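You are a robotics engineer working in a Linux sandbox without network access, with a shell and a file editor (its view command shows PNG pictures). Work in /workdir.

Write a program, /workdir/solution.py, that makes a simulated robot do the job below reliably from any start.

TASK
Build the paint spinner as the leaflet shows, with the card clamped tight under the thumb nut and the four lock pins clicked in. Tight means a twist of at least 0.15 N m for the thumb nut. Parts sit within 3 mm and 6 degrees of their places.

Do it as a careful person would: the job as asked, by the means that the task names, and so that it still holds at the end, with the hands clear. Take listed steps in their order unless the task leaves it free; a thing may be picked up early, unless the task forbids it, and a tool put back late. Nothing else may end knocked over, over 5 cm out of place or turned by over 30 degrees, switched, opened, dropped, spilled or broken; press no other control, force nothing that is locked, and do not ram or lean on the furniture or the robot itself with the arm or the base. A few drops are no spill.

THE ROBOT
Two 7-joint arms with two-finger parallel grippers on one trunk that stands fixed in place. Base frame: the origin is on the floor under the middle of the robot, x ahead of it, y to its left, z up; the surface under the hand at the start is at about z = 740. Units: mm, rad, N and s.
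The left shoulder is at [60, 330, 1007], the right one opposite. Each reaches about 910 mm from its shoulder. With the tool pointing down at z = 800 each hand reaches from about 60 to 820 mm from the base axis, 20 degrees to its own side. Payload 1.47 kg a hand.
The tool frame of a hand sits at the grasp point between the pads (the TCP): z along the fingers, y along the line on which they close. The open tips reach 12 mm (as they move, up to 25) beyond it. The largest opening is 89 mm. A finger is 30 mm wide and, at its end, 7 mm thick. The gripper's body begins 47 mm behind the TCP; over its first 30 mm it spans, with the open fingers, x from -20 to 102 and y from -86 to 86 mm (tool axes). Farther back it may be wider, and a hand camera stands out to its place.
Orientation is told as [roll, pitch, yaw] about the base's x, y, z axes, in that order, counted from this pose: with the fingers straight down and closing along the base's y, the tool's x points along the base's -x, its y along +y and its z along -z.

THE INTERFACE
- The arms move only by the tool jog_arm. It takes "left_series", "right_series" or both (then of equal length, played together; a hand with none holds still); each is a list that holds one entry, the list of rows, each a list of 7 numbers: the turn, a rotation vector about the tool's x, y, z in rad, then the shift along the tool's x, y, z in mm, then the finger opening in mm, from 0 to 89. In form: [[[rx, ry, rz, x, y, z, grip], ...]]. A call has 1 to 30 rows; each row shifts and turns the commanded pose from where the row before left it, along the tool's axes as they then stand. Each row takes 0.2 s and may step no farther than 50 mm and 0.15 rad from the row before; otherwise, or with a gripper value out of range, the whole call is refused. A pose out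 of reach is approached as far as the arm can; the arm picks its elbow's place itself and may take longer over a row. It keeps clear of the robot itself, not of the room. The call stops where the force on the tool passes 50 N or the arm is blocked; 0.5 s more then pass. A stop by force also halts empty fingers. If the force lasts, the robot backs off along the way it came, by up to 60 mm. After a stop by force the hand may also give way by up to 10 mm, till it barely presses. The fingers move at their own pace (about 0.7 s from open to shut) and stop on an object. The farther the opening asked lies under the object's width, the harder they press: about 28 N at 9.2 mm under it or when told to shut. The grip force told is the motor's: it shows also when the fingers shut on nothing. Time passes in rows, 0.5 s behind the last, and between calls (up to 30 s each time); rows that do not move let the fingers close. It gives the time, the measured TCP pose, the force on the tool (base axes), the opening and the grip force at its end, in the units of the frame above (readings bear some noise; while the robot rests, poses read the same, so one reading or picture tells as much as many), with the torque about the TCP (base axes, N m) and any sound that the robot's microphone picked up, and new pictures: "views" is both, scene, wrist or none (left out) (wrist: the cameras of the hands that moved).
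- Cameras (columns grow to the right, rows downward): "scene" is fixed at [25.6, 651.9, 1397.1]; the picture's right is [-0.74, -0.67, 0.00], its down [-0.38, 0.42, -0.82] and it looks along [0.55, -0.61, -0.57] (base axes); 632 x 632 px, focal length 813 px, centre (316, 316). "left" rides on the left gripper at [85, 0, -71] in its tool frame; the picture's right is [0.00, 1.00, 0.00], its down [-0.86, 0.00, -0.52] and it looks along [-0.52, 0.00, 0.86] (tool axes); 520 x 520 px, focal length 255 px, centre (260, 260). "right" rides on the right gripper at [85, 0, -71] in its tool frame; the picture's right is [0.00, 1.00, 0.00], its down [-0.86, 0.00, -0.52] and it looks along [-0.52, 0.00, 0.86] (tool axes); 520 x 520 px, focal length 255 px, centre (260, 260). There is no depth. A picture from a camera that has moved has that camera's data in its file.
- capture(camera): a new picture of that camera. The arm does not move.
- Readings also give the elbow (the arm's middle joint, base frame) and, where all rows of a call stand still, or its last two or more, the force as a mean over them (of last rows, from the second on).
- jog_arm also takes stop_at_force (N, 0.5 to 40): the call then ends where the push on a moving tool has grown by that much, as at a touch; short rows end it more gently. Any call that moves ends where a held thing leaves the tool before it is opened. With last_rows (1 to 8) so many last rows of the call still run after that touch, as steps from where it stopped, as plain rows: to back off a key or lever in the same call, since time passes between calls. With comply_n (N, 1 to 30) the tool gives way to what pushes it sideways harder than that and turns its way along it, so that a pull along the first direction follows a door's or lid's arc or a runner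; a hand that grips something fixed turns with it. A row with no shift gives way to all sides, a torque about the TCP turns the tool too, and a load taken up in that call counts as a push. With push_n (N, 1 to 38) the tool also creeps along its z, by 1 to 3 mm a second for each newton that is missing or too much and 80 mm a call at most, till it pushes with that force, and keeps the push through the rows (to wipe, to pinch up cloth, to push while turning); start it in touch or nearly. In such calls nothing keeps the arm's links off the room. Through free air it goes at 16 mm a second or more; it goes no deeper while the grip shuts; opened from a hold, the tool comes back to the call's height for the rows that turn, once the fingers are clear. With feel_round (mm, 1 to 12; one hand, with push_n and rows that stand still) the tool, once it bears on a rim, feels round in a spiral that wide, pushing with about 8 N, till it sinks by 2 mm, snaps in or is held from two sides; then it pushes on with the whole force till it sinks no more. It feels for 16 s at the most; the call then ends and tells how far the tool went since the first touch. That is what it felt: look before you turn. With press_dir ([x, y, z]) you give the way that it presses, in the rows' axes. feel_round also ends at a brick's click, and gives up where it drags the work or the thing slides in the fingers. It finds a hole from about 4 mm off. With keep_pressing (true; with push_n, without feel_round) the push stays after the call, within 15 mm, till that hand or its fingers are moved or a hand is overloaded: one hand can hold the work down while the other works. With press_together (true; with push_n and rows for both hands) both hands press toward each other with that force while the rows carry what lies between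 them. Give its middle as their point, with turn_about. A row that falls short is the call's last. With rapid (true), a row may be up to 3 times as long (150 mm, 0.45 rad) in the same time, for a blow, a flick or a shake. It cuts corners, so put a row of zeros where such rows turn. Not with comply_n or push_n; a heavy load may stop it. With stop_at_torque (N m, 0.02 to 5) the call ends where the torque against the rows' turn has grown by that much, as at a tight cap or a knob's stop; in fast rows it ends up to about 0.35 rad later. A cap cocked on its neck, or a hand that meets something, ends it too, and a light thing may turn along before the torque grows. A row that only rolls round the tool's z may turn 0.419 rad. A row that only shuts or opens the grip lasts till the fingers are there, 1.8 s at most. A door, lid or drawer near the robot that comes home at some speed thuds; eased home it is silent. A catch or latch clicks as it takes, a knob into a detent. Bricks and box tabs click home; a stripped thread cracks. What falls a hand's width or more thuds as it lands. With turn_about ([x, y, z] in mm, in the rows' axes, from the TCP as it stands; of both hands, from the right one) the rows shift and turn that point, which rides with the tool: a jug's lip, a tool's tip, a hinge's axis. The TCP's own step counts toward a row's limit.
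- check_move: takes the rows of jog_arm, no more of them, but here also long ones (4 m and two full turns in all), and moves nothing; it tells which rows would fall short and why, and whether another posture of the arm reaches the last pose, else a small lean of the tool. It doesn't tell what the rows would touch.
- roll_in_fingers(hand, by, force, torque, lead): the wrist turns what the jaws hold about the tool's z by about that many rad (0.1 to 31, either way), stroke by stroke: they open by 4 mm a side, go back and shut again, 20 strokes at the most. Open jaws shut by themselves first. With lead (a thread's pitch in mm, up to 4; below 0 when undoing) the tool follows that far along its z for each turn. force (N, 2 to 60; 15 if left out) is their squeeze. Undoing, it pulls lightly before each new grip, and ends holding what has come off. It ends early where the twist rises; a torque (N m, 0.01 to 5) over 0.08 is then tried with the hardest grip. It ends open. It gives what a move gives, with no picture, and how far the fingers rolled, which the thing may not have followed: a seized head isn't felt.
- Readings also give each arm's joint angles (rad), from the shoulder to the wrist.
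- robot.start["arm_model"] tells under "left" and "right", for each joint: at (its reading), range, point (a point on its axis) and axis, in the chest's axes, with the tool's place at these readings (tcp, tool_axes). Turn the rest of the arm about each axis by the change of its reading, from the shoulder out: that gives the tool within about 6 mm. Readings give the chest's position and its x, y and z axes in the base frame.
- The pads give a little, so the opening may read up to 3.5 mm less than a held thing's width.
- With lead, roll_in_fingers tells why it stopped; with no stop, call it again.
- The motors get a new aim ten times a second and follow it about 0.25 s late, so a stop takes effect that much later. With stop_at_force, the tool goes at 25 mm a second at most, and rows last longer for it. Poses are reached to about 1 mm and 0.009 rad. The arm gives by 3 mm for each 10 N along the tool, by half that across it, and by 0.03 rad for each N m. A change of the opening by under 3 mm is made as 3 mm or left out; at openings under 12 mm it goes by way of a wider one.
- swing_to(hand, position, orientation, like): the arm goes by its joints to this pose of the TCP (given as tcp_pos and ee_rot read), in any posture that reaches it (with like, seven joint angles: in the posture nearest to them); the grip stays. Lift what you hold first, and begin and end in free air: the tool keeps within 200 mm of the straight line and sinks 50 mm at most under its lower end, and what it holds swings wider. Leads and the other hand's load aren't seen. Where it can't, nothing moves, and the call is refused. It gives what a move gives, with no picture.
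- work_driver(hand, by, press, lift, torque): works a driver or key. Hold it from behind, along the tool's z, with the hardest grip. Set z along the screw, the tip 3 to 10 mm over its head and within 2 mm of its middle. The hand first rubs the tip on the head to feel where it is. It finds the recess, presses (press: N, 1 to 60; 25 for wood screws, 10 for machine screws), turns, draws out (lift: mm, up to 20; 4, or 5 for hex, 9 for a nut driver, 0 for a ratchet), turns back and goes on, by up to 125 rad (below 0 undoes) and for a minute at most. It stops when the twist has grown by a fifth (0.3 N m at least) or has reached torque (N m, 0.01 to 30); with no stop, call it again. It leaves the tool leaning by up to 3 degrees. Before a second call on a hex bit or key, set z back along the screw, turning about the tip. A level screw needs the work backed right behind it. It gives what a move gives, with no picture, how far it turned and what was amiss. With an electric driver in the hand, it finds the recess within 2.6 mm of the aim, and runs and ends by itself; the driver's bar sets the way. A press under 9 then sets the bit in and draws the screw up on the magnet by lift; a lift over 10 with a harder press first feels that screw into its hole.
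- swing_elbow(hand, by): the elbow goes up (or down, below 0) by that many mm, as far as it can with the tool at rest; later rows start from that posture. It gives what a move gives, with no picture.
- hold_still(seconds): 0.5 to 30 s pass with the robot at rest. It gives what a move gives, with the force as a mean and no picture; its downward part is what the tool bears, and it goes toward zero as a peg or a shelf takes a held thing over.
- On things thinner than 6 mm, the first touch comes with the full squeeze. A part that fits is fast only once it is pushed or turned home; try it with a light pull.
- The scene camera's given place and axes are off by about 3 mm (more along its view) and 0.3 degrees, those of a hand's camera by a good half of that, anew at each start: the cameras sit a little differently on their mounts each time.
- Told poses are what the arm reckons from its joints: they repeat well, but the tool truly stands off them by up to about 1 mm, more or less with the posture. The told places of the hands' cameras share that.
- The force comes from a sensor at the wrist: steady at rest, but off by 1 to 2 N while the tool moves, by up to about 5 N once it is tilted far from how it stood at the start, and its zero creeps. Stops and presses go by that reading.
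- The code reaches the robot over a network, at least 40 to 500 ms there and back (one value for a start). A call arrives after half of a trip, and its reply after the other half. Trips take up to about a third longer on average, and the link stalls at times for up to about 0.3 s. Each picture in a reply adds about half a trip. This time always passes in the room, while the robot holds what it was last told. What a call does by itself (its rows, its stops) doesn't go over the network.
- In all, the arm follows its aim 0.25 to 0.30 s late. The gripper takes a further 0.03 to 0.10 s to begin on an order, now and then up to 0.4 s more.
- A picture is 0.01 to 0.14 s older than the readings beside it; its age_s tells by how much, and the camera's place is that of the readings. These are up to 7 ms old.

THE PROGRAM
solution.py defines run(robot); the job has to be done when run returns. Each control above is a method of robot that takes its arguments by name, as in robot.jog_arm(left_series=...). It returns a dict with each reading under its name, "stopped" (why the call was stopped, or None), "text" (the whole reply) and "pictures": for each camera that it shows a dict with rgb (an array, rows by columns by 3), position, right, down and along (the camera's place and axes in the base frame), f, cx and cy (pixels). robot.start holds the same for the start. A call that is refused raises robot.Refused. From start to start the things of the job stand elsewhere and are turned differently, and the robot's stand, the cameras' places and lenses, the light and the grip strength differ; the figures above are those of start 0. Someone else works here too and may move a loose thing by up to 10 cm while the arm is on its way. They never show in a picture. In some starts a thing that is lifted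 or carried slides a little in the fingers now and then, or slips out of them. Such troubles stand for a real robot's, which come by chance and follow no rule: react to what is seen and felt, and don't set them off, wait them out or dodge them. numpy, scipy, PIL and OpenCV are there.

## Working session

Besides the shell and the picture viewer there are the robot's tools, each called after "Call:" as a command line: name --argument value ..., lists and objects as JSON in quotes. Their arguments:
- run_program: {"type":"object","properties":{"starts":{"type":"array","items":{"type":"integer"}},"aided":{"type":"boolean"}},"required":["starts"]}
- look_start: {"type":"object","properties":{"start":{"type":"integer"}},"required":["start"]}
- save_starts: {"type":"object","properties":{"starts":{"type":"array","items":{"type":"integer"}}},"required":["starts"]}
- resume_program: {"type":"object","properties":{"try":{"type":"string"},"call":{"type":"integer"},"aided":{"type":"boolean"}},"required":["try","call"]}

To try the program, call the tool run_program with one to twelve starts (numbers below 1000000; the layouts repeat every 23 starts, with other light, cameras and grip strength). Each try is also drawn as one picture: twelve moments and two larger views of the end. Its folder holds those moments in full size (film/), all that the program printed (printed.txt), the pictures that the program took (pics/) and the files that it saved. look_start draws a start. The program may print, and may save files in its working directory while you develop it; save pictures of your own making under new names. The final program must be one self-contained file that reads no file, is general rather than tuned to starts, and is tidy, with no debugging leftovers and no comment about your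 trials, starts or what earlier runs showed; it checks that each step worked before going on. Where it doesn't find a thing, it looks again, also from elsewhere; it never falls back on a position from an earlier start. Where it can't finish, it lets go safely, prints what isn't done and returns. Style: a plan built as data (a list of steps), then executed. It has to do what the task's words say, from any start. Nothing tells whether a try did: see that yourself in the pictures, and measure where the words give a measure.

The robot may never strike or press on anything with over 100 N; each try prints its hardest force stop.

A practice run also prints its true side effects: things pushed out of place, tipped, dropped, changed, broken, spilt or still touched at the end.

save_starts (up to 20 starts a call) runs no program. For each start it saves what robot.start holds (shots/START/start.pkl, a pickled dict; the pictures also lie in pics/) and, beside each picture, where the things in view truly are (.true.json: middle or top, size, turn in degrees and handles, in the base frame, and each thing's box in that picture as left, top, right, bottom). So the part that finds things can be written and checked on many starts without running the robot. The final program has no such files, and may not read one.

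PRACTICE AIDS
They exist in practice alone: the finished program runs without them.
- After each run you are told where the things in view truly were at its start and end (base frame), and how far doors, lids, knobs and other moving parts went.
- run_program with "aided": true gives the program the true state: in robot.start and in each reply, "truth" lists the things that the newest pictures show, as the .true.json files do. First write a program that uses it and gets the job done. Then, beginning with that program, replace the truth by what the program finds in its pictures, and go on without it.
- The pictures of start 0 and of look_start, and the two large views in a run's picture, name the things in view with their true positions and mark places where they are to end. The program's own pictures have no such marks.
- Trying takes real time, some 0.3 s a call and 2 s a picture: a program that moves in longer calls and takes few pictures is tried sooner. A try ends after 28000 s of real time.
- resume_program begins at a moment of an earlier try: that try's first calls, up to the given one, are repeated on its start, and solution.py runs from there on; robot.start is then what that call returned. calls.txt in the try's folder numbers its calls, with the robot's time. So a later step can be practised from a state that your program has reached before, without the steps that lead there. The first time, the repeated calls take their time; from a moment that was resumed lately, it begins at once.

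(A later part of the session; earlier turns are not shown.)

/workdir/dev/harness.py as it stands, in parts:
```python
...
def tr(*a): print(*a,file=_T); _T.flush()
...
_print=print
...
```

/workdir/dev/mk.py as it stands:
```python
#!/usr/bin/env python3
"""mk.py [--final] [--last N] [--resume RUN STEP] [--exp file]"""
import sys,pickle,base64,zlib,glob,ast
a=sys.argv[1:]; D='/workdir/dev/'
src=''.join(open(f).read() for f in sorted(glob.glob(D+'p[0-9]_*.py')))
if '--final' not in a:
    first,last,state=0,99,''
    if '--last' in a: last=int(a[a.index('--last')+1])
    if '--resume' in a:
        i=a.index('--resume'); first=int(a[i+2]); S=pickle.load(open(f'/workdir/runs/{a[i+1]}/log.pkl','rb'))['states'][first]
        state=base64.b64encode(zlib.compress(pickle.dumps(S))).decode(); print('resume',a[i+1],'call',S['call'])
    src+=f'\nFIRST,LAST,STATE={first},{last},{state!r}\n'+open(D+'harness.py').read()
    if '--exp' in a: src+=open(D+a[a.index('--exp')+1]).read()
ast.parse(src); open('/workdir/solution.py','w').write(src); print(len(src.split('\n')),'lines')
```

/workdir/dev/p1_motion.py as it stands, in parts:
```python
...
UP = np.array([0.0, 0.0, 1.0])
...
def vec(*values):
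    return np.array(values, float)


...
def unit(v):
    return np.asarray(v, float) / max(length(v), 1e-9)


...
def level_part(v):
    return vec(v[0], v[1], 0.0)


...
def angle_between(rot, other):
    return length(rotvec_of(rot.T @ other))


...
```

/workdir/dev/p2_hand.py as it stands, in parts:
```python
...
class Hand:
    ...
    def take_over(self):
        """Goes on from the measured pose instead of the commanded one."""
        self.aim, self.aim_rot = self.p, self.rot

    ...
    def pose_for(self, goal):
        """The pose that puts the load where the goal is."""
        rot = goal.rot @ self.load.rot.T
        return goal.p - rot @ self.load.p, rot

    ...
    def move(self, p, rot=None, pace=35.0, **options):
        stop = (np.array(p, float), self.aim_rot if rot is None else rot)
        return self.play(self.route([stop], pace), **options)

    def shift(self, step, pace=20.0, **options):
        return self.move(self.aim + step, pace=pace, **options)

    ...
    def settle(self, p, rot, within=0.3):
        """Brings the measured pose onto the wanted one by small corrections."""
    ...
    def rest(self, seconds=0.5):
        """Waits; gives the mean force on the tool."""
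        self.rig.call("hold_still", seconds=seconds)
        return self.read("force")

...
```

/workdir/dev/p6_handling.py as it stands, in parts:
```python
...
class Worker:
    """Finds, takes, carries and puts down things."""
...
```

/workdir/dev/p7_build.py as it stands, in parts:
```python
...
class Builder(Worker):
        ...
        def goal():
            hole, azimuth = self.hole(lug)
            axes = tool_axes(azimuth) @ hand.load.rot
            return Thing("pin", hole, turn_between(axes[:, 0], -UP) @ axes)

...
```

View /workdir/tmp/a.png

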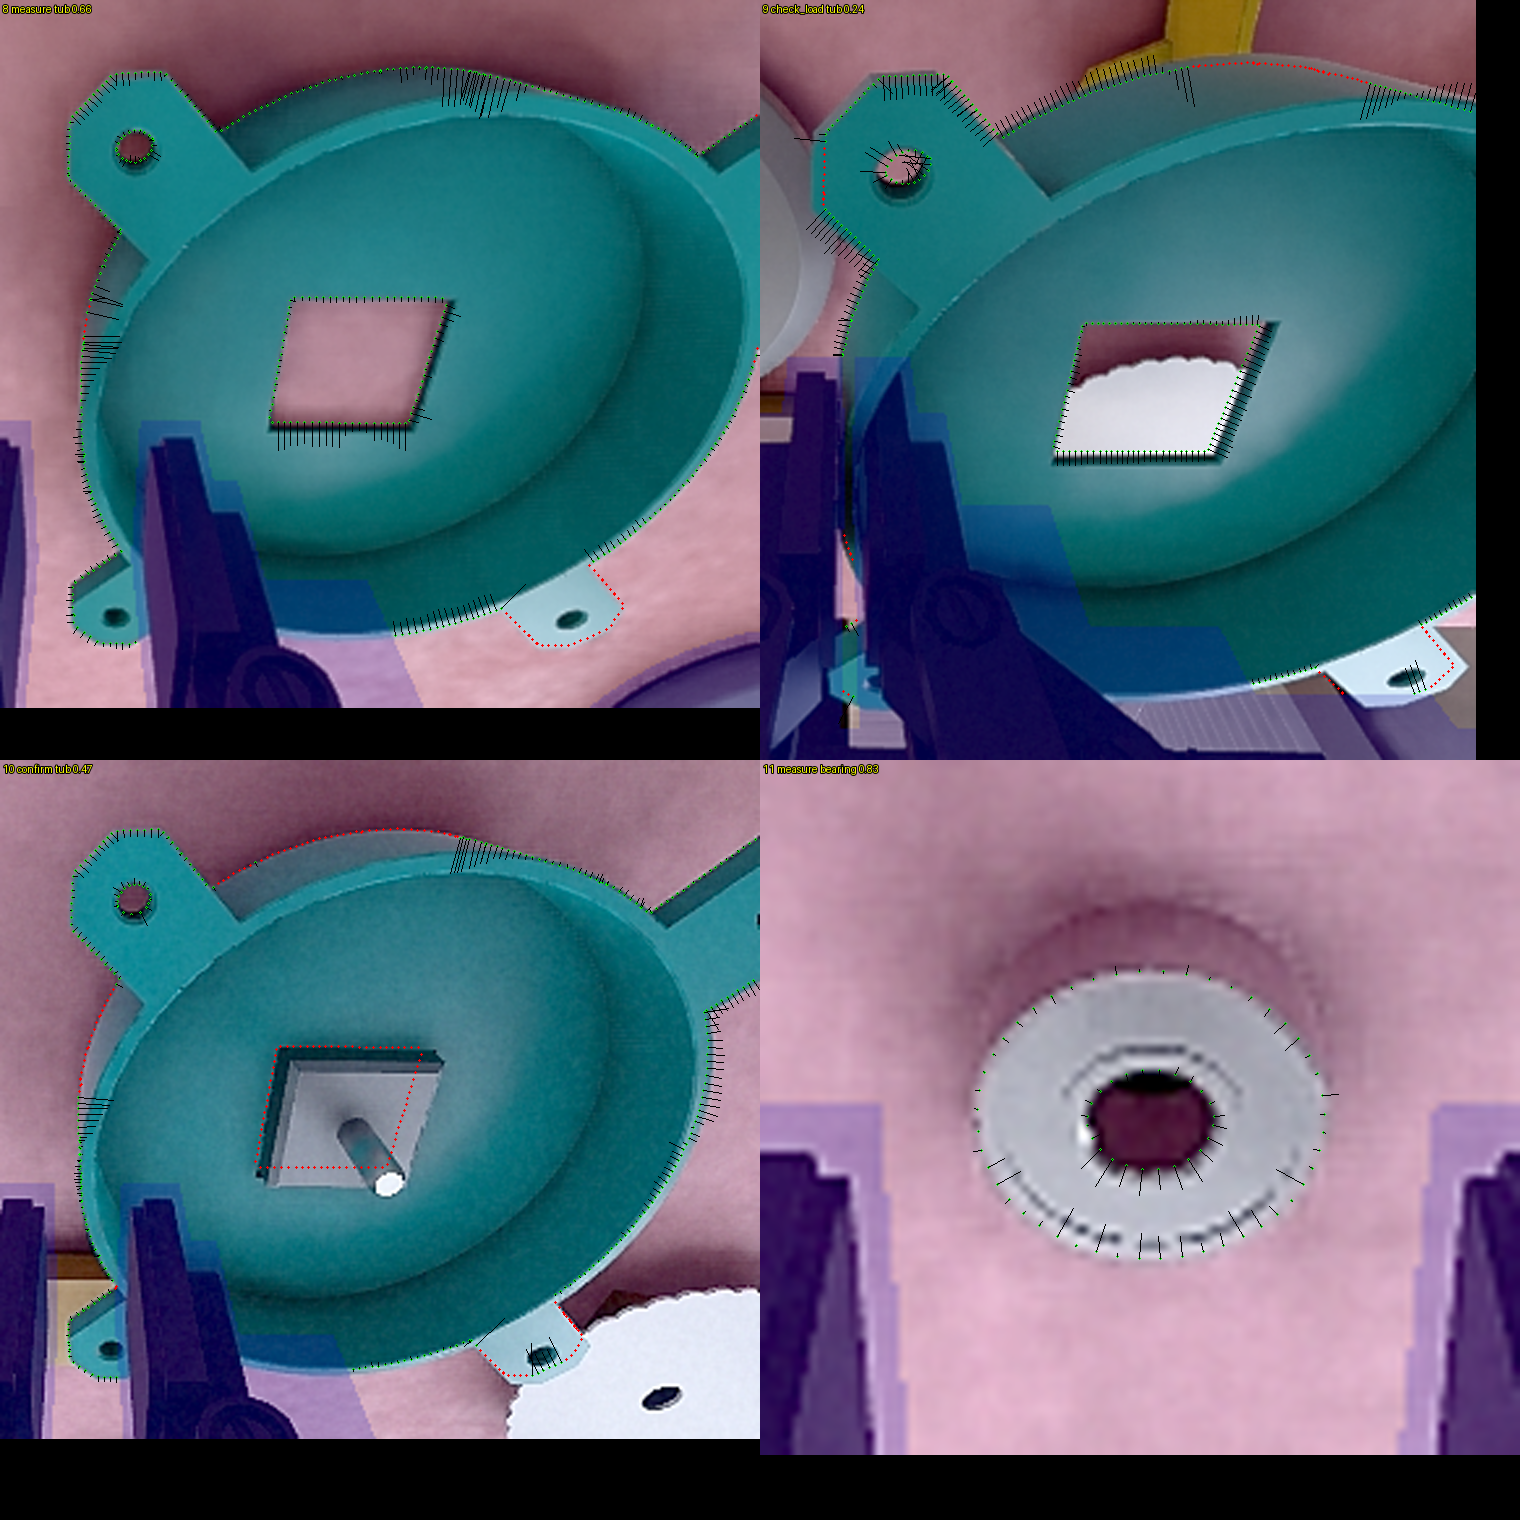

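```bash
cd /workdir; grep -h -B1 "lower_in>shift.*stopped" runs/019_start13/trace.txt | grep -v "^--" | sed 's/lower_in>//; s/stopped in//; s/(.*//; s/seat>//' | awk '{$1="";$2="";print}' | cut -c1-100 | sed -n '1,14p;27,60p'
```

```text
  l settle p[638.8 66. 814.8] w5.2 F[-0.1 0. -1.3] T[0.06 0. 0. ]
  l shift p[639.1 65.5 808.9] w5.2 F[ 0. -1.2 -0.6] T[-0.06 -0.03 -0.01] row 7
  l settle p[639.6 66. 815.1] w5.2 F[ 0. 0.1 -1.5] T[0.04 0. 0. ]
  l shift p[639.7 65.7 809.1] w5.2 F[ 0.2 -0.5 -0.9] T[-0.02 -0.03 0.01] row 7
  l settle p[638. 66.1 814.9] w5.2 F[ 0. -0.2 -1.3] T[0.08 0. 0. ]
  l shift p[638.3 64.9 807.6] w5.2 F[ 1.2 -1. -1.3] T[-0.04 -0.04 0.02] row 8
  l settle p[638.6 67. 814.9] w5.2 F[-0.2 0.1 -1.1] T[ 0.04 -0.03 0. ]
  l shift p[639.5 66.4 808.9] w5.2 F[ 0. -1. -0.3] T[-0.08 -0.04 0. ] row 7
  l settle p[638.3 63.7 814.6] w5.2 F[-0.1 0.1 -1.5] T[ 0.03 -0.01 0. ]
  l shift p[638.6 65.1 808. ] w5.2 F[ 0. -0.6 -1. ] T[ 0.01 -0.02 -0.01] row 8
  l settle p[640.9 65.8 815.5] w5.2 F[-0.4 -0.1 -1.3] T[ 0.07 -0.05 0. ]
  l shift p[640.4 65.7 809.5] w5.2 F[-0.6 0. -1.2] T[ 0.04 0.03 -0.05] row 7
  l settle p[636.4 66.1 815.3] w5.2 F[-0.3 0. -1.3] T[ 0.07 -0.04 -0.01]
  l shift p[637.6 66. 808.7] w5.2 F[ 1.2 -0.7 -0.8] T[-0.01 -0.04 0.04] row 7
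  l settle p[637.5 65.1 815.2] w5.2 F[ 0. -0.2 -1.2] T[ 0.06 -0.01 -0.01]
  l shift p[638. 64.8 804. ] w5.2 F[ 1.4 -0.7 -1.6] T[ 0.02 -0.04 0.06] row 9
  l settle p[638.4 0.6 824.4] w24.1 F[ 0.2 0. -0.4] T[-0.01 0.01 0. ]
  l shift p[639. 0.8 800.2] w23.7 F[0. 0.1 0.1] T[-0.01 0. 0. ] row 19
  l settle p[638.6 2.2 842.3] w11.6 F[ 0. 0. -0.8] T[ 0. 0. -0.01]
  l shift p[639.4 1.6 838.1] w11.6 F[ 0.8 -0.6 -0.2] T[-0.05 0.01 -0.01] row 6
  l settle p[640. 1.2 841.4] w11.6 F[ 0. -0.1 -0.9] T[ 0.01 -0.01 -0.01]
  l shift p[639.8 1. 836.7] w11.6 F[-0.1 -0.1 -0.9] T[ 0. 0.03 -0.01] row 6
  l settle p[637.3 3.3 842.7] w11.6 F[ 0.1 -0.1 -0.7] T[ 0. 0.01 -0.01]
  l shift p[637.4 3.3 840. ] w11.6 F[0.2 0. 0. ] T[-0.03 0.01 -0.01] row 5
  l settle p[638.8 3.1 841.9] w11.6 F[ 0. 0. -0.8] T[-0.01 -0.01 -0.01]
  l shift p[639.2 2.4 839. ] w11.6 F[ 0.7 -1.5 -0.6] T[-0.07 -0.06 -0.01] row 5
  l settle p[637.6 1.1 842.6] w11.6 F[ 0. 0.1 -0.8] T[-0.02 -0.02 -0.01]
  l shift p[638.9 0.8 836. ] w11.6 F[ 2. -1. -2.4] T[-0.04 -0.08 -0.02] row 6
  l settle p[641.4 1.7 842.2] w11.6 F[ 0. 0.1 -0.8] T[-0.03 -0.02 -0.01]
  l shift p[640.3 1.2 838.3] w11.6 F[-0.3 -0.5 -0.3] T[-0.04 -0.01 -0.01] row 5
  l settle p[636.2 3.6 841.5] w11.6 F[ 0. 0.1 -0.7] T[-0.02 -0.02 -0.01]
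  l shift p[636.6 3.5 839.9] w11.6 F[0.3 0. 0. ] T[-0.02 0.01 -0.01] row 5
  l settle p[640. 2.6 842. ] w11.6 F[ 0. 0.1 -0.9] T[-0.02 -0.01 -0.01]
  l shift p[639.7 1.5 838.3] w11.6 F[ 0.1 -1.1 -0.7] T[-0.07 0. -0.01] row 6
  l settle p[637.4 2. 841.9] w11.6 F[ 0.1 0.1 -0.9] T[-0.02 -0.01 -0.01]
  l shift p[637.9 1.5 838.5] w11.6 F[ 0.6 -0.3 0.3] T[-0.03 -0.05 -0.01] row 6
  l settle p[639.1 1.1 842.5] w11.6 F[ 0.1 -0.1 -0.8] T[ 0. -0.01 -0.01]
  l shift p[639.1 0.7 828.1] w11.6 F[0.1 0. 0.5] T[-0.02 -0.03 -0.01] row 12
  r place_card>settle p[622.7 -57.5 830.4] w1.6 F[-0.8 -0.1 0.4] T[-0.06 -0.04 -0.13]
  r place_card>shift p[622.7 -56.6 818.2] w1.6 F[-0.8 0. 1.1] T[ 0.04 -0.08 -0.17] row 12
  r settle p[637.3 0.9 848.5] w31.6 F[-0.4 0.1 0.2] T[ 0. -0.1 0. ]
  r shift p[637.7 1. 843.9] w31.6 F[-0.2 0.2 1.2] T[ 0. -0.1 0.01] row 7
  r settle p[638.9 1.7 848.4] w31.6 F[-0.2 0.1 0.2] T[-0.01 -0.07 0. ]
  r shift p[639. 1.6 843.5] w31.6 F[-0.4 -0.2 0.3] T[-0.03 -0.08 -0.01] row 7
  r settle p[636.3 0.5 848.8] w31.6 F[-0.3 0.1 0.1] T[-0.01 -0.08 0. ]
  r shift p[637.4 0.7 844. ] w31.6 F[0.2 0.1 0.5] T[-0.02 -0.1 0. ] row 7
  r settle p[637.8 1.7 848. ] w31.6 F[-0.4 0.1 0.1] T[-0.02 -0.09 0.01]
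  r shift p[637.9 1.7 844.1] w31.6 F[ 0.3 -0.1 0.7] T[ 0. -0.07 0.01] row 6
```

```bash
cd /workdir; cat > dev/x1.py <<'E'

def _lower(self, hand, goal, entry, force=3.0, home=None):
    p, rot = hand.pose_for(goal); ahead = unit(level_part(rot[:, 0])); res=[]
    if goal.kind!='card':
      for variant in ('comply','own'):
        res.append('\n   '+variant)
        for along, across in ((1.5,0),(-1.5,0),(0,1.5),(0,-1.5),(0,3)):
            start=p + along * ahead + across * np.cross(UP, ahead)
            hand.settle(start + (entry + 3) * UP, rot, within=0.5); f0=hand.rest(); n=0
            if variant=='comply':
                hand.shift(-(entry + 6) * UP, pace=1.0, stop_at_force=6.0, comply_n=1.0); hand.take_over()
            else:
                aim=start.copy()
                for n in range(5):
                    hand.move(vec(*aim[:2],p[2]-3), pace=1.5, stop_at_force=4.0)
                    if hand.p[2]-p[2]<2: break
                    push=level_part(hand.rest()-f0); way=level_part(hand.p-aim)+0.15*push
                    tr('      push',push,'way',way,'h',hand.p[2]-p[2])
                    aim=aim+way+0.3*unit(way)
                    hand.move(vec(*aim[:2],hand.p[2]+0.5))
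            res.append('(%g,%g) h%.1f n%d d%s a%.1f;'%(along,across,hand.p[2]-p[2],n,np.round((hand.p-p)[:2],1),math.degrees(angle_between(hand.rot,rot))))
            hand.move(vec(*hand.p[:2],p[2]+entry+3),pace=3.0)
      _print(goal.kind,' '.join(res))
    return _old(self,hand,goal,entry,force,home)
_old=Worker.lower_in; Worker.lower_in=_lower
E
dev/mk.py --resume 019_start13 3 --last 7 --exp x1.py
```

```text
resume 019_start13 call 51
1788 lines
```

Call:
resume_program --try "019_start13" --call 51 --aided true

```text
start 13: the program ran to its end; ended at 2296 s after 1726 calls; force stops 0; side effects: spinner bearing is still touched; picture: runs/020_start13/film.png
truly, at the start (base frame, mm): spinner base middle [682.0, 9.0, 768.0], turned -127.0 degrees; drip tub middle [735.0, 220.0, 755.0], turned 108.0 degrees; thrust bearing middle [475.0, 144.0, 745.0], turned -3.0 degrees; spinner platter middle [561.0, 380.0, 757.0], turned 61.0 degrees; spin card middle [555.0, -175.0, 759.0], turned -90.0 degrees; splash collar middle [717.0, -211.0, 759.0], turned 159.0 degrees; thumb nut middle [494.0, -310.0, 747.0], turned 110.0 degrees; lock pin middle [465.0, -137.0, 747.0], turned -52.0 degrees; lock pin middle [468.0, -11.0, 747.0], turned -41.0 degrees; lock pin middle [563.0, -303.0, 747.0], turned -158.0 degrees; lock pin middle [489.0, 32.0, 747.0], turned -42.0 degrees; platter rest middle [555.0, 175.0, 749.0], turned -90.0 degrees; pin holder middle [555.0, 0.0, 748.0], turned -90.0 degrees; card rest middle [555.0, -175.0, 749.0], turned -90.0 degrees
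truly, at the end (base frame, mm): spinner base middle [632.0, 10.0, 768.0], turned -87.0 degrees; drip tub middle [633.0, 10.0, 777.0], turned 92.0 degrees; thrust bearing middle [633.0, 9.0, 805.0], turned -31.0 degrees; spinner platter middle [561.0, 380.0, 757.0], turned 61.0 degrees; spin card middle [555.0, -175.0, 759.0], turned -90.0 degrees; splash collar middle [717.0, -211.0, 759.0], turned 159.0 degrees; thumb nut middle [494.0, -310.0, 747.0], turned 110.0 degrees; lock pin middle [465.0, -137.0, 747.0], turned -52.0 degrees; lock pin middle [468.0, -11.0, 747.0], turned -41.0 degrees; lock pin middle [563.0, -303.0, 747.0], turned -158.0 degrees; lock pin middle [489.0, 32.0, 747.0], turned -42.0 degrees; pin holder middle [552.0, 0.0, 748.0], turned -89.0 degrees; platter rest middle [555.0, 175.0, 749.0], turned -90.0 degrees; card rest middle [555.0, -175.0, 749.0], turned -90.0 degrees; spinner leaflet middle [982.0, 77.0, 873.0], turned -81.0 degrees
2; (-1.5,0) h0.3 n0 d[-1.3  0.7] a0.4; (0,1.5) h0.0 n2 d[-1.4  0.9] a0.2; (0,-1.5) h11.9 n4 d[-0. -3.] a0.5; (0,3) h8.4 n4 d[-0.8  0.9] a0.2;
bearing 
   comply (1.5,0) h16.5 n0 d[ 2.6 -1.3] a0.6; (-1.5,0) h15.2 n0 d[-0.3 -0.3] a0.3; (0,1.5) h15.2 n0 d[-0.5 -0.5] a0.2; (0,-1.5) h15.0 n0 d[-0.3 -1. ] a0.2; (0,3) h15.5 n0 d[ 1.6 -0.6] a0.1; 
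   own (1.5,0) h16.5 n4 d[2.  0.2] a0.5; (-1.5,0) h14.6 n4 d[-1. -0.] a0.1; (0,1.5) h14.6 n4 d[-0.9  0.4] a0.4; (0,-1.5) h14.4 n4 d[-0.9 -0.1] a0.6; (0,3) h19.8 n4 d[0.6 4.3] a0.3;
[684] put the bearing on the spindle: the bearing does not go in
bearing 
   comply (1.5,0) h16.9 n0 d[ 0.9 -1.4] a0.4; (-1.5,0) h15.6 n0 d[-0.9 -0. ] a0.1; (0,1.5) h17.1 n0 d[ 0.7 -0.3] a0.1; (0,-1.5) h15.2 n0 d[-0.6 -0. ] a0.0; (0,3) h17.1 n0 d[ 1.7 -0. ] a0.3; 
   own (1.5,0) h15.9 n4 d[ 1.5 -2.1] a0.3; (-1.5,0) h15.2 n4 d[-0.7 -0. ] a0.2; (0,1.5) h17.0 n4 d[1.4 0.3] a0.2; (0,-1.5) h15.0 n4 d[-0.6  0.1] a0.2; (0,3) h15.5 n4 d[-0.1  0.3] a0.4;
[947] put the bearing on the spindle: the bearing does not go in
bearing 
   comply (1.5,0) h16.9 n0 d[ 2.5 -1.2] a0.3; (-1.5,0) h15.7 n0 d[-1.1  0.2] a0.2; (0,1.5) h16.2 n0 d[ 0.2 -0.3] a0.3; (0,-1.5) h15.7 n0 d[-0.9  0.1] a0.2; (0,3) h17.7 n0 d[1.7 0.6] a0.2; 
   own (1.5,0) h16.5 n4 d[ 2.  -1.1] a0.2; (-1.5,0) h15.3 n4 d[-0.9 -0.2] a0.5; (0,1.5) h15.8 n4 d[-0.4  0.2] a0.2; (0,-1.5) h15.8 n4 d[ 0.2 -0.2] a0.2; (0,3) h17.8 n4 d[1.7 1.6] a0.5;
[1209] put the bearing on the spindle: the bearing does not go in
bearing 
   comply (1.5,0) h15.9 n0 d[ 2.4 -1.6] a0.3; (-1.5,0) h15.2 n0 d[-1.1 -0.2] a0.4; (0,1.5) h15.5 n0 d[ 1.1 -0.9] a0.1; (0,-1.5) h15.3 n0 d[ 0.4 -0.8] a0.4; (0,3) h16.6 n0 d[1.5 0.5] a0.4; 
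   own (1.5,0) h15.1 n4 d[ 0.1 -0.4] a0.4; (-1.5,0) h14.8 n4 d[-0.7 -0.3] a0.4; (0,1.5) h14.7 n4 d[-0.6 -0. ] a0.3; (0,-1.5) h16.6 n4 d[-0.6 -2.4] a0.1; (0,3) h18.3 n4 d[3.3 4. ] a0.3;
[1497] put the bearing on the spindle: the bearing does not go in
bearing 
   comply (1.5,0) h16.7 n0 d[ 2.  -2.3] a0.1; (-1.5,0) h15.4 n0 d[-0.6  0. ] a0.2; (0,1.5) h17.0 n0 d[0.8 0.1] a0.4; (0,-1.5) h16.1 n0 d[-0.  -1.5] a0.4; (0,3) h17.2 n0 d[3.3 0. ] a0.3; 
   own (1.5,0) h15.2 n4 d[ 1.  -1.3] a0.3; (-1.5,0) h14.8 n4 d[-0.8  0.2] a0.2; (0,1.5) h16.6 n4 d[1.1 0.4] a0.2; (0,-1.5) h15.1 n4 d[-1.  0.] a0.2; (0,3) h15.9 n4 d[1.1 0.6] a0.1;
[1777] put the bearing on the spindle: the bearing does not go in
[1777] Not done: put the bearing on the spindle; put the platter on the bearing; put the card on 
calls 1777 time 2295.8
```

```bash
cd /workdir && ls -la . dev runs | head -100 && wc -l dev/*.py
```

```text
.:
total 120
drwxr-xr-x  9 agent agent  4096 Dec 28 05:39 .
drwxr-xr-x 22 root  root   4096 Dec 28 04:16 ..
drwxr-xr-x  2 agent agent  4096 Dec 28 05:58 dev
drwxr-xr-x  2 agent agent  4096 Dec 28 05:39 dev_old
drwxr-xr-x  2 agent agent  4096 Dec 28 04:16 pics
drwxr-xr-x 37 agent agent  4096 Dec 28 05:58 runs
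drwxr-xr-x 25 agent agent  4096 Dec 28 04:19 shots
-rw-r--r--  1 agent agent 85046 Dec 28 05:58 solution.py
drwxr-xr-x  3 agent agent  4096 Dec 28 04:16 start0
drwxr-xr-x  2 agent agent  4096 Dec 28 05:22 tmp

dev:
total 260
drwxr-xr-x 2 agent agent  4096 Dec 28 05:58 .
drwxr-xr-x 9 agent agent  4096 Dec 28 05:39 ..
-rw-r--r-- 1 agent agent  4746 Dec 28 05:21 ba.py
-rw-r--r-- 1 agent agent  1678 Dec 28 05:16 ds.py
-rw-r--r-- 1 agent agent  1503 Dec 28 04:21 e1.py
-rw-r--r-- 1 agent agent  1110 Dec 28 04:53 e10.py
-rw-r--r-- 1 agent agent  1673 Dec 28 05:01 e11.py
-rw-r--r-- 1 agent agent  1582 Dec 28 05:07 e12.py
-rw-r--r-- 1 agent agent  1186 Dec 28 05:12 e13.py
-rw-r--r-- 1 agent agent   945 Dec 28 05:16 e14.py
-rw-r--r-- 1 agent agent  1598 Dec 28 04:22 e2.py
-rw-r--r-- 1 agent agent  1642 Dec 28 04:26 e3.py
-rw-r--r-- 1 agent agent  3475 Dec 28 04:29 e4.py
-rw-r--r-- 1 agent agent  2163 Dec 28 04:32 e5.py
-rw-r--r-- 1 agent agent  1210 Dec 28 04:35 e6.py
-rw-r--r-- 1 agent agent   986 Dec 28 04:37 e7.py
-rw-r--r-- 1 agent agent  1504 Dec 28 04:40 e8.py
-rw-r--r-- 1 agent agent  1434 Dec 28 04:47 e9.py
-rw-r--r-- 1 agent agent  5364 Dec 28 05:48 harness.py
-rw-r--r-- 1 agent agent  2359 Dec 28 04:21 lib0.py
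-rwxr-xr-x 1 agent agent   851 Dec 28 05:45 mk.py
-rwxr-xr-x 1 agent agent   172 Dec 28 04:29 mk.sh
-rw-r--r-- 1 agent agent  1555 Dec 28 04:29 model0.py
-rw-r--r-- 1 agent agent   932 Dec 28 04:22 mont.py
-rwxr-xr-x 1 agent agent  1723 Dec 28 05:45 ov.py
-rw-r--r-- 1 agent agent  5697 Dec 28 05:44 p1_motion.py
-rw-r--r-- 1 agent agent  7312 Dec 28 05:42 p2_hand.py
-rw-r--r-- 1 agent agent  7121 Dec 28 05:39 p3_shapes.py
-rw-r--r-- 1 agent agent 14513 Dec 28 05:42 p4_vision.py
-rw-r--r-- 1 agent agent  7035 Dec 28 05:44 p5_bench.py
-rw-r--r-- 1 agent agent 15082 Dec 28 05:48 p6_handling.py
-rw-r--r-- 1 agent agent 18360 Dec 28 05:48 p7_build.py
-rw-r--r-- 1 agent agent   372 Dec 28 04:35 showlog.py
-rw-r--r-- 1 agent agent  1334 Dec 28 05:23 t_ba1.py
-rw-r--r-- 1 agent agent  1576 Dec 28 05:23 t_ba2.py
-rw-r--r-- 1 agent agent   945 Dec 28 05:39 t_boss.py
-rw-r--r-- 1 agent agent   778 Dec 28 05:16 t_cal.py
-rw-r--r-- 1 agent agent   785 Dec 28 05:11 t_cam.py
-rw-r--r-- 1 agent agent   614 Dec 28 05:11 t_cam2.py
-rw-r--r-- 1 agent agent  2162 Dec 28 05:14 t_col.py
-rw-r--r-- 1 agent agent   821 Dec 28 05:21 t_dist.py
-rw-r--r-- 1 agent agent  1378 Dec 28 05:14 t_fing.py
-rw-r--r-- 1 agent agent   829 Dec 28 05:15 t_fing2.py
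-rw-r--r-- 1 agent agent  1056 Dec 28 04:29 t_kin.py
-rw-r--r-- 1 agent agent  2990 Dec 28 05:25 t_sur.py
-rw-r--r-- 1 agent agent   545 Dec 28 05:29 t_v.py
-rw-r--r-- 1 agent agent  1789 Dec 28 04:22 vt.py
-rw-r--r-- 1 agent agent  1437 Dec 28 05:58 x1.py
-rw-r--r-- 1 agent agent  2046 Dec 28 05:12 x_rig.py

runs:
total 148
drwxr-xr-x 37 agent agent 4096 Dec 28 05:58 .
drwxr-xr-x  9 agent agent 4096 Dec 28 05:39 ..
drwxr-xr-x  3 agent agent 4096 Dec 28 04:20 003_start2
drwxr-xr-x  4 agent agent 4096 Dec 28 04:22 004_start0
drwxr-xr-x  4 agent agent 4096 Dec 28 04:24 005_start0
drwxr-xr-x  4 agent agent 4096 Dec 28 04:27 006_start0
drwxr-xr-x  4 agent agent 4096 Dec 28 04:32 007_start0
drwxr-xr-x  4 agent agent 4096 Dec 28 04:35 008_start0
drwxr-xr-x  4 agent agent 4096 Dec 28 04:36 009_start0
drwxr-xr-x  4 agent agent 4096 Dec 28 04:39 010_start0
drwxr-xr-x  4 agent agent 4096 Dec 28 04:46 011_start0
drwxr-xr-x  4 agent agent 4096 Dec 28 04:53 012_start0
drwxr-xr-x  4 agent agent 4096 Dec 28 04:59 013_start0
drwxr-xr-x  4 agent agent 4096 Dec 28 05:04 014_start0
drwxr-xr-x  4 agent agent 4096 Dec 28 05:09 015_start0
drwxr-xr-x  4 agent agent 4096 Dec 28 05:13 016_start0
drwxr-xr-x  4 agent agent 4096 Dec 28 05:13 016_start1
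drwxr-xr-x  4 agent agent 4096 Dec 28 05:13 016_start10
drwxr-xr-x  4 agent agent 4096 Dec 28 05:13 016_start11
drwxr-xr-x  4 agent agent 4096 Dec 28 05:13 016_start2
drwxr-xr-x  4 agent agent 4096 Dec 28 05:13 016_start3
drwxr-xr-x  4 agent agent 4096 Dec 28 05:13 016_start4
drwxr-xr-x  4 agent agent 4096 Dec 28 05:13 016_start5
drwxr-xr-x  4 agent agent 4096 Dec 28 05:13 016_start6
drwxr-xr-x  4 agent agent 4096 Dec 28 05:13 016_start7
drwxr-xr-x  4 agent agent 4096 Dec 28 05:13 016_start8
drwxr-xr-x  4 agent agent 4096 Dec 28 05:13 016_start9
drwxr-xr-x  4 agent agent 4096 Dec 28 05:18 017_start2
drwxr-xr-x  4 agent agent 4096 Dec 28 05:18 017_start3
drwxr-xr-x  4 agent agent 4096 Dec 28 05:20 017_start5
drwxr-xr-x  4 agent agent 4096 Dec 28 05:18 017_start7
drwxr-xr-x  4 agent agent 4096 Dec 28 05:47 018_start0
drwxr-xr-x  4 agent agent 4096 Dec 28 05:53 019_start0
    70 dev/ba.py
    26 dev/ds.py
    39 dev/e1.py
    15 dev/e10.py
    21 dev/e11.py
    18 dev/e12.py
    23 dev/e13.py
    15 dev/e14.py
    39 dev/e2.py
    37 dev/e3.py
    43 dev/e4.py
    29 dev/e5.py
    20 dev/e6.py
    12 dev/e7.py
    20 dev/e8.py
    23 dev/e9.py
    92 dev/harness.py
    51 dev/lib0.py
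    14 dev/mk.py
     1 dev/model0.py
    19 dev/mont.py
    30 dev/ov.py
   166 dev/p1_motion.py
   182 dev/p2_hand.py
   165 dev/p3_shapes.py
   291 dev/p4_vision.py
   144 dev/p5_bench.py
   322 dev/p6_handling.py
   398 dev/p7_build.py
     6 dev/showlog.py
    18 dev/t_ba1.py
    20 dev/t_ba2.py
    16 dev/t_boss.py
    15 dev/t_cal.py
    15 dev/t_cam.py
    12 dev/t_cam2.py
    35 dev/t_col.py
    15 dev/t_dist.py
    28 dev/t_fing.py
    14 dev/t_fing2.py
    13 dev/t_kin.py
    43 dev/t_sur.py
     7 dev/t_v.py
    30 dev/vt.py
    25 dev/x1.py
    35 dev/x_rig.py
  2672 total
```

```bash
cd /workdir && cat dev/p1_motion.py dev/p2_hand.py
```

```text
import copy
import functools
import itertools
import math
from collections import namedtuple

import cv2
import numpy as np
from scipy.spatial.transform import Rotation

rad = math.radians
UP = np.array([0.0, 0.0, 1.0])
FINGERS_DOWN = np.diag([-1.0, 1.0, -1.0])
QUARTER = math.pi / 2
SIDES = ("left", "right")
WIDE_OPEN = 89.0


class Trouble(Exception):
    """A step did not work."""


class Moved(Trouble):
    """A thing is no longer where it was seen."""


# ---------------------------------------------------------------- geometry

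def vec(*values):
    return np.array(values, float)


def length(v):
    return float(np.linalg.norm(v))


def unit(v):
    return np.asarray(v, float) / max(length(v), 1e-9)


def heading(angle):
    return vec(math.cos(angle), math.sin(angle), 0.0)


def level_part(v):
    return vec(v[0], v[1], 0.0)


def azimuth_of(v):
    return math.atan2(v[1], v[0])


def wrap(angle, period=2 * math.pi):
    return (angle + period / 2) % period - period / 2


def turn(rotvec):
    return cv2.Rodrigues(np.asarray(rotvec, float))[0]


def rotvec_of(matrix):
    return Rotation.from_matrix(matrix).as_rotvec()


def angle_between(rot, other):
    return length(rotvec_of(rot.T @ other))


def spin(angle):
    return turn(UP * angle)


def turn_between(a, b):
    """The smallest turn that takes direction a to direction b."""
    axis = np.cross(unit(a), unit(b))
    return turn(unit(axis) * math.atan2(length(axis), float(unit(a) @ unit(b))))


def poses_between(start, stop, pace, long_way=False):
    """Even steps from one pose to another, the turn split into a lean and a roll."""
    (p0, rot0), (p1, rot1) = start, stop
    lean = rotvec_of(turn_between(rot0[:, 2], rot1[:, 2]))
    roll = rotvec_of((turn(lean) @ rot0).T @ rot1)[2]
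    roll -= long_way * math.copysign(2 * math.pi, roll)
    count = max(1, math.ceil(max(length(p1 - p0) / pace, math.hypot(length(lean), roll) / 0.13)))
    return [(p0 + (p1 - p0) * t, turn(lean * t) @ rot0 @ spin(roll * t))
            for t in np.arange(1, count + 1) / count]


def tool_axes(camera_side, lean=0.0, lean_to=None):
    """Fingers down with the camera toward camera_side, then leant to point toward lean_to."""
    toward = heading(camera_side if lean_to is None else lean_to)
    return turn(np.cross(toward, UP) * lean) @ spin(camera_side + math.pi) @ FINGERS_DOWN


def flat_axes(toward, dip, camera_sign):
    """Fingers pointing toward a heading, dipped, one above the other; the camera to one side."""
    return tool_axes(toward + camera_sign * QUARTER, QUARTER - dip, toward)


def tip_reach(opening):
    """How far the fingertips stand beyond the TCP."""
    return math.sqrt(55.0 ** 2 - (opening / 2 - 9.5) ** 2) - 30.0


class Chain:
    """The kinematics of one arm."""

    def __init__(self, model, chest, chest_axes):
        axes = np.array(chest_axes, float)
        self.zero = np.array(model["at"], float)
        self.low, self.high = np.array(model["range"], float).T
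        self.points = np.array(model["point"], float) @ axes + chest
        self.axes = np.array([unit(a) for a in model["axis"]]) @ axes
        self.tcp = np.array(model["tcp"], float) @ axes + chest
        u, _, vt = np.linalg.svd((np.array(model["tool_axes"], float) @ axes).T)
        self.tool = u @ vt
        self.shoulder = self.points[0]
        self.span = length(self.points[3] - self.shoulder) + length(self.points[4] - self.points[3])
        self.wrist = (self.points[4] - self.tcp) @ self.tool

    def stretch(self, p, rot):
        """How nearly straight the arm is at a pose: 1 is the end of its reach."""
        x, y, z = (self.shoulder - p) @ rot
        return math.hypot(math.hypot(x, y) - length(self.wrist[:2]), z - self.wrist[2]) / self.span

    def forward(self, q):
        rot, shift = np.eye(3), np.zeros(3)
        points, axes = np.empty((7, 3)), np.empty((7, 3))
        for i in range(7):
            points[i], axes[i] = rot @ self.points[i] + shift, rot @ self.axes[i]
            rot = turn(axes[i] * (q[i] - self.zero[i])) @ rot
            shift = points[i] - rot @ self.points[i]
        return rot @ self.tcp + shift, rot @ self.tool, points, axes

    def solve(self, q, p, rot, rounds=12, tidy=0.0):
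        """Joint angles near q for a pose, and by how many mm they miss it."""
        q = np.array(q, float)
        for _ in range(rounds):
            at, axes_now, points, axes = self.forward(q)
            error = np.r_[(p - at) / 300, cv2.Rodrigues(rot @ axes_now.T)[0].ravel()]
            if length(error) < 1e-3 and not tidy:
                break
            jac = np.vstack([np.cross(axes, at - points).T / 300, axes.T])
            inverse = jac.T @ np.linalg.inv(jac @ jac.T + 1e-3 * np.eye(6))
            step = inverse @ error
            if tidy:
                wish = np.zeros(7)
                wish[2] = -tidy * q[2]
                step += wish - inverse @ (jac @ wish)
            q = q + step * min(1.0, 0.5 / max(np.abs(step).max(), 1e-9))
            q[:6] = np.clip(q[:6], self.low[:6], self.high[:6])
        return q, 300 * length(error)

    def posture(self, p, rot):
        """The elbow-up joint angles for a pose, and by how many mm they miss it."""
        side = np.sign(self.axes[0][2])
        wrist = p - 200 * rot[:, 2] - self.shoulder
        q = vec(side * azimuth_of(wrist), 0.5, 0.0, 1.6, 0.0, 1.0, 0.0)
        at, start = self.forward(q)[:2]
        lean = turn_between(start[:, 2], rot[:, 2])
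        roll = rotvec_of((lean @ start).T @ rot)[2]
        q[6] += roll * np.sign(self.axes[6] @ self.tool[:, 2])
        q, miss = self.solve(q, p, rot, rounds=25, tidy=0.3)
        q[6] = wrap(q[6])
        return q, miss


# ---------------------------------------------------------------- the robot

class Rig:
    """The robot with its newest readings."""

    def __init__(self, robot):
        self.robot, self.reading = robot, dict(robot.start)
        self.hands = [Hand(self, side) for side in SIDES]

    def call(self, name, **arguments):
        try:
            reply = getattr(self.robot, name)(**arguments)
        except self.robot.Refused as refusal:
            raise Trouble(f"{name} was refused: {refusal}") from refusal
        self.reading.update(reply)
        return reply


class Hand:
    """One arm with its gripper and camera; load is what it holds, in the tool frame."""

    def __init__(self, rig, side):
        self.rig, self.side = rig, side
        self.outward = 1.0 if side == "left" else -1.0
        start = rig.reading
        self.chain = Chain(start["arm_model"][side], np.array(start["chest position"]),
                           start["chest axes"])
        self.mount = (np.array(start["pictures"][side]["position"]) - self.p) @ self.rot
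        self.grip, self.load, self.load_width = WIDE_OPEN, None, 0.0
        self.take_over()

    def read(self, name):
        return np.array(self.rig.reading[f"{self.side}_{name}"], float)

    @property
    def other(self):
        return self.rig.hands[1 - SIDES.index(self.side)]

    @property
    def p(self):
        return self.read("tcp_pos")

    @property
    def rot(self):
        return Rotation.from_euler("xyz", self.read("ee_rot")).as_matrix() @ FINGERS_DOWN

    @property
    def joints(self):
        return self.read("joint angles")

    @property
    def opening(self):
        return float(self.read("grip_width"))

    def is_at(self, p, rot, within=4.0):
        return length(self.p - p) < within and angle_between(self.rot, rot) < within / 100

    def take_over(self):
        """Goes on from the measured pose instead of the commanded one."""
        self.aim, self.aim_rot = self.p, self.rot

    def hold(self, thing):
        self.load = thing.at((thing.p - self.p) @ self.rot, self.rot.T @ thing.rot)

    def held(self):
        return self.load.at(self.p + self.rot @ self.load.p, self.rot @ self.load.rot)

    def pose_for(self, goal):
        """The pose that puts the load where the goal is."""
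        rot = goal.rot @ self.load.rot.T
        return goal.p - rot @ self.load.p, rot

    def route(self, stops, pace=35.0):
        """Poses for rows through the stops, rolling the way round that the last joint allows."""
        poses, start, q = [], (self.aim, self.aim_rot), self.joints
        for stop in stops:
            best = None
            for long_way in (False, True):
                leg = poses_between(start, stop, pace, long_way)
                end, over = q, 0.0
                for pose in leg[::-3][::-1]:
                    end = self.chain.solve(end, *pose, rounds=5)[0]
                    over = max(over, abs(end[6]) - self.chain.high[6])
                if best is None or over < best[0]:
                    best = over, leg, end
                if over < 0.02 or angle_between(start[1], stop[1]) < 0.2:
                    break
            poses += best[1]
            start, q = stop, best[2]
        return poses

    def rows_for(self, poses):
        rows, p0, rot0 = [], self.aim, self.aim_rot
        for p1, rot1 in poses:
            rows.append([float(v) for v in (*rotvec_of(rot0.T @ rot1), *((p1 - p0) @ rot0), self.grip)])
            p0, rot0 = p1, rot1
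        return rows

    def jog(self, rows, **options):
        return self.rig.call("jog_arm", **{self.side + "_series": [rows]}, **options)

    def play(self, poses, **options):
        """Runs through the poses; tells why it stopped, if it did."""
        while poses:
            part, poses = poses[:30], poses[30:]
            stopped = self.jog(self.rows_for(part), **options)["stopped"]
            self.aim, self.aim_rot = part[-1]
            if stopped or not self.is_at(*part[-1], within=9) or "push_n" in options:
                self.take_over()
                if stopped:
                    return stopped
                if poses:
                    poses = poses_between((self.aim, self.aim_rot), poses[0], 35.0) + poses[1:]
        return None

    def move(self, p, rot=None, pace=35.0, **options):
        stop = (np.array(p, float), self.aim_rot if rot is None else rot)
        return self.play(self.route([stop], pace), **options)

    def shift(self, step, pace=20.0, **options):
        return self.move(self.aim + step, pace=pace, **options)

    def roll(self, angle, sink=0.0, step=0.4, **options):
        """Turns about the tool's axis and moves along it."""
        count = math.ceil(abs(angle) / step)
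        return self.play([(self.aim + self.aim_rot[:, 2] * sink * t, self.aim_rot @ spin(angle * t))
                          for t in np.arange(1, count + 1) / count], **options)

    def settle(self, p, rot, within=0.3):
        """Brings the measured pose onto the wanted one by small corrections."""
        self.move(p, rot, pace=12.0)
        for _ in range(5):
            miss, twist = p - self.p, rotvec_of(rot @ self.rot.T)
            if length(miss[:2]) < within and abs(miss[2]) < 2 * within and length(twist) < 0.005:
                return
            if length(miss) > 6:
                raise Trouble(f"the {self.side} hand can't reach its pose")
            self.move(self.aim + 0.7 * miss, turn(0.7 * twist) @ self.aim_rot)

    def swing(self, p, rot):
        """Goes to a pose by the joints, into the elbow-up posture."""
        angles = Rotation.from_matrix(rot @ FINGERS_DOWN).as_euler("xyz")
        self.rig.call("swing_to", hand=self.side, position=p.tolist(), orientation=angles.tolist(),
                      like=self.chain.posture(p, rot)[0].tolist())
        self.take_over()

        self.grip = float(opening)
        self.jog([[0.0] * 6 + [self.grip]])
        return self.opening

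    def rest(self, seconds=0.5):
        """Waits; gives the mean force on the tool."""
        self.rig.call("hold_still", seconds=seconds)
        return self.read("force")

    def picture(self):
        self.rest()
        picture = self.rig.call("capture", camera=self.side)["pictures"][self.side]
        return picture, np.array([picture[name] for name in ("right", "down", "along")], float)

    def look(self):
        picture, axes = self.picture()
        view = View(picture, self.p + self.rot @ self.mount, axes)
        view.hidden[435:] = True
        return view.behind([gripper_at(self.p, self.rot, self.opening, own=True)], grow=3)

    def align_camera(self, poses):
        """Finds where the camera truly sits from where it sees the open fingertips."""
        views = []
        for pose in poses:
            self.move(*pose)
            picture, axes = self.picture()
            views.append(View(picture, self.mount, axes @ self.rot))
            views[-1].hidden[372:] = True
        tips = Thing("fingertips", np.zeros(3), shape=Shape("dark", fingertips(self.opening)))
        tips = fit(views, tips, (2, 2, 2, 0, 0, 0), (12, 6, 3, 2))
        if tips.quality < 0.3:
            raise Trouble(f"the {self.side} camera doesn't show its fingertips")
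        self.mount = self.mount - tips.p
```

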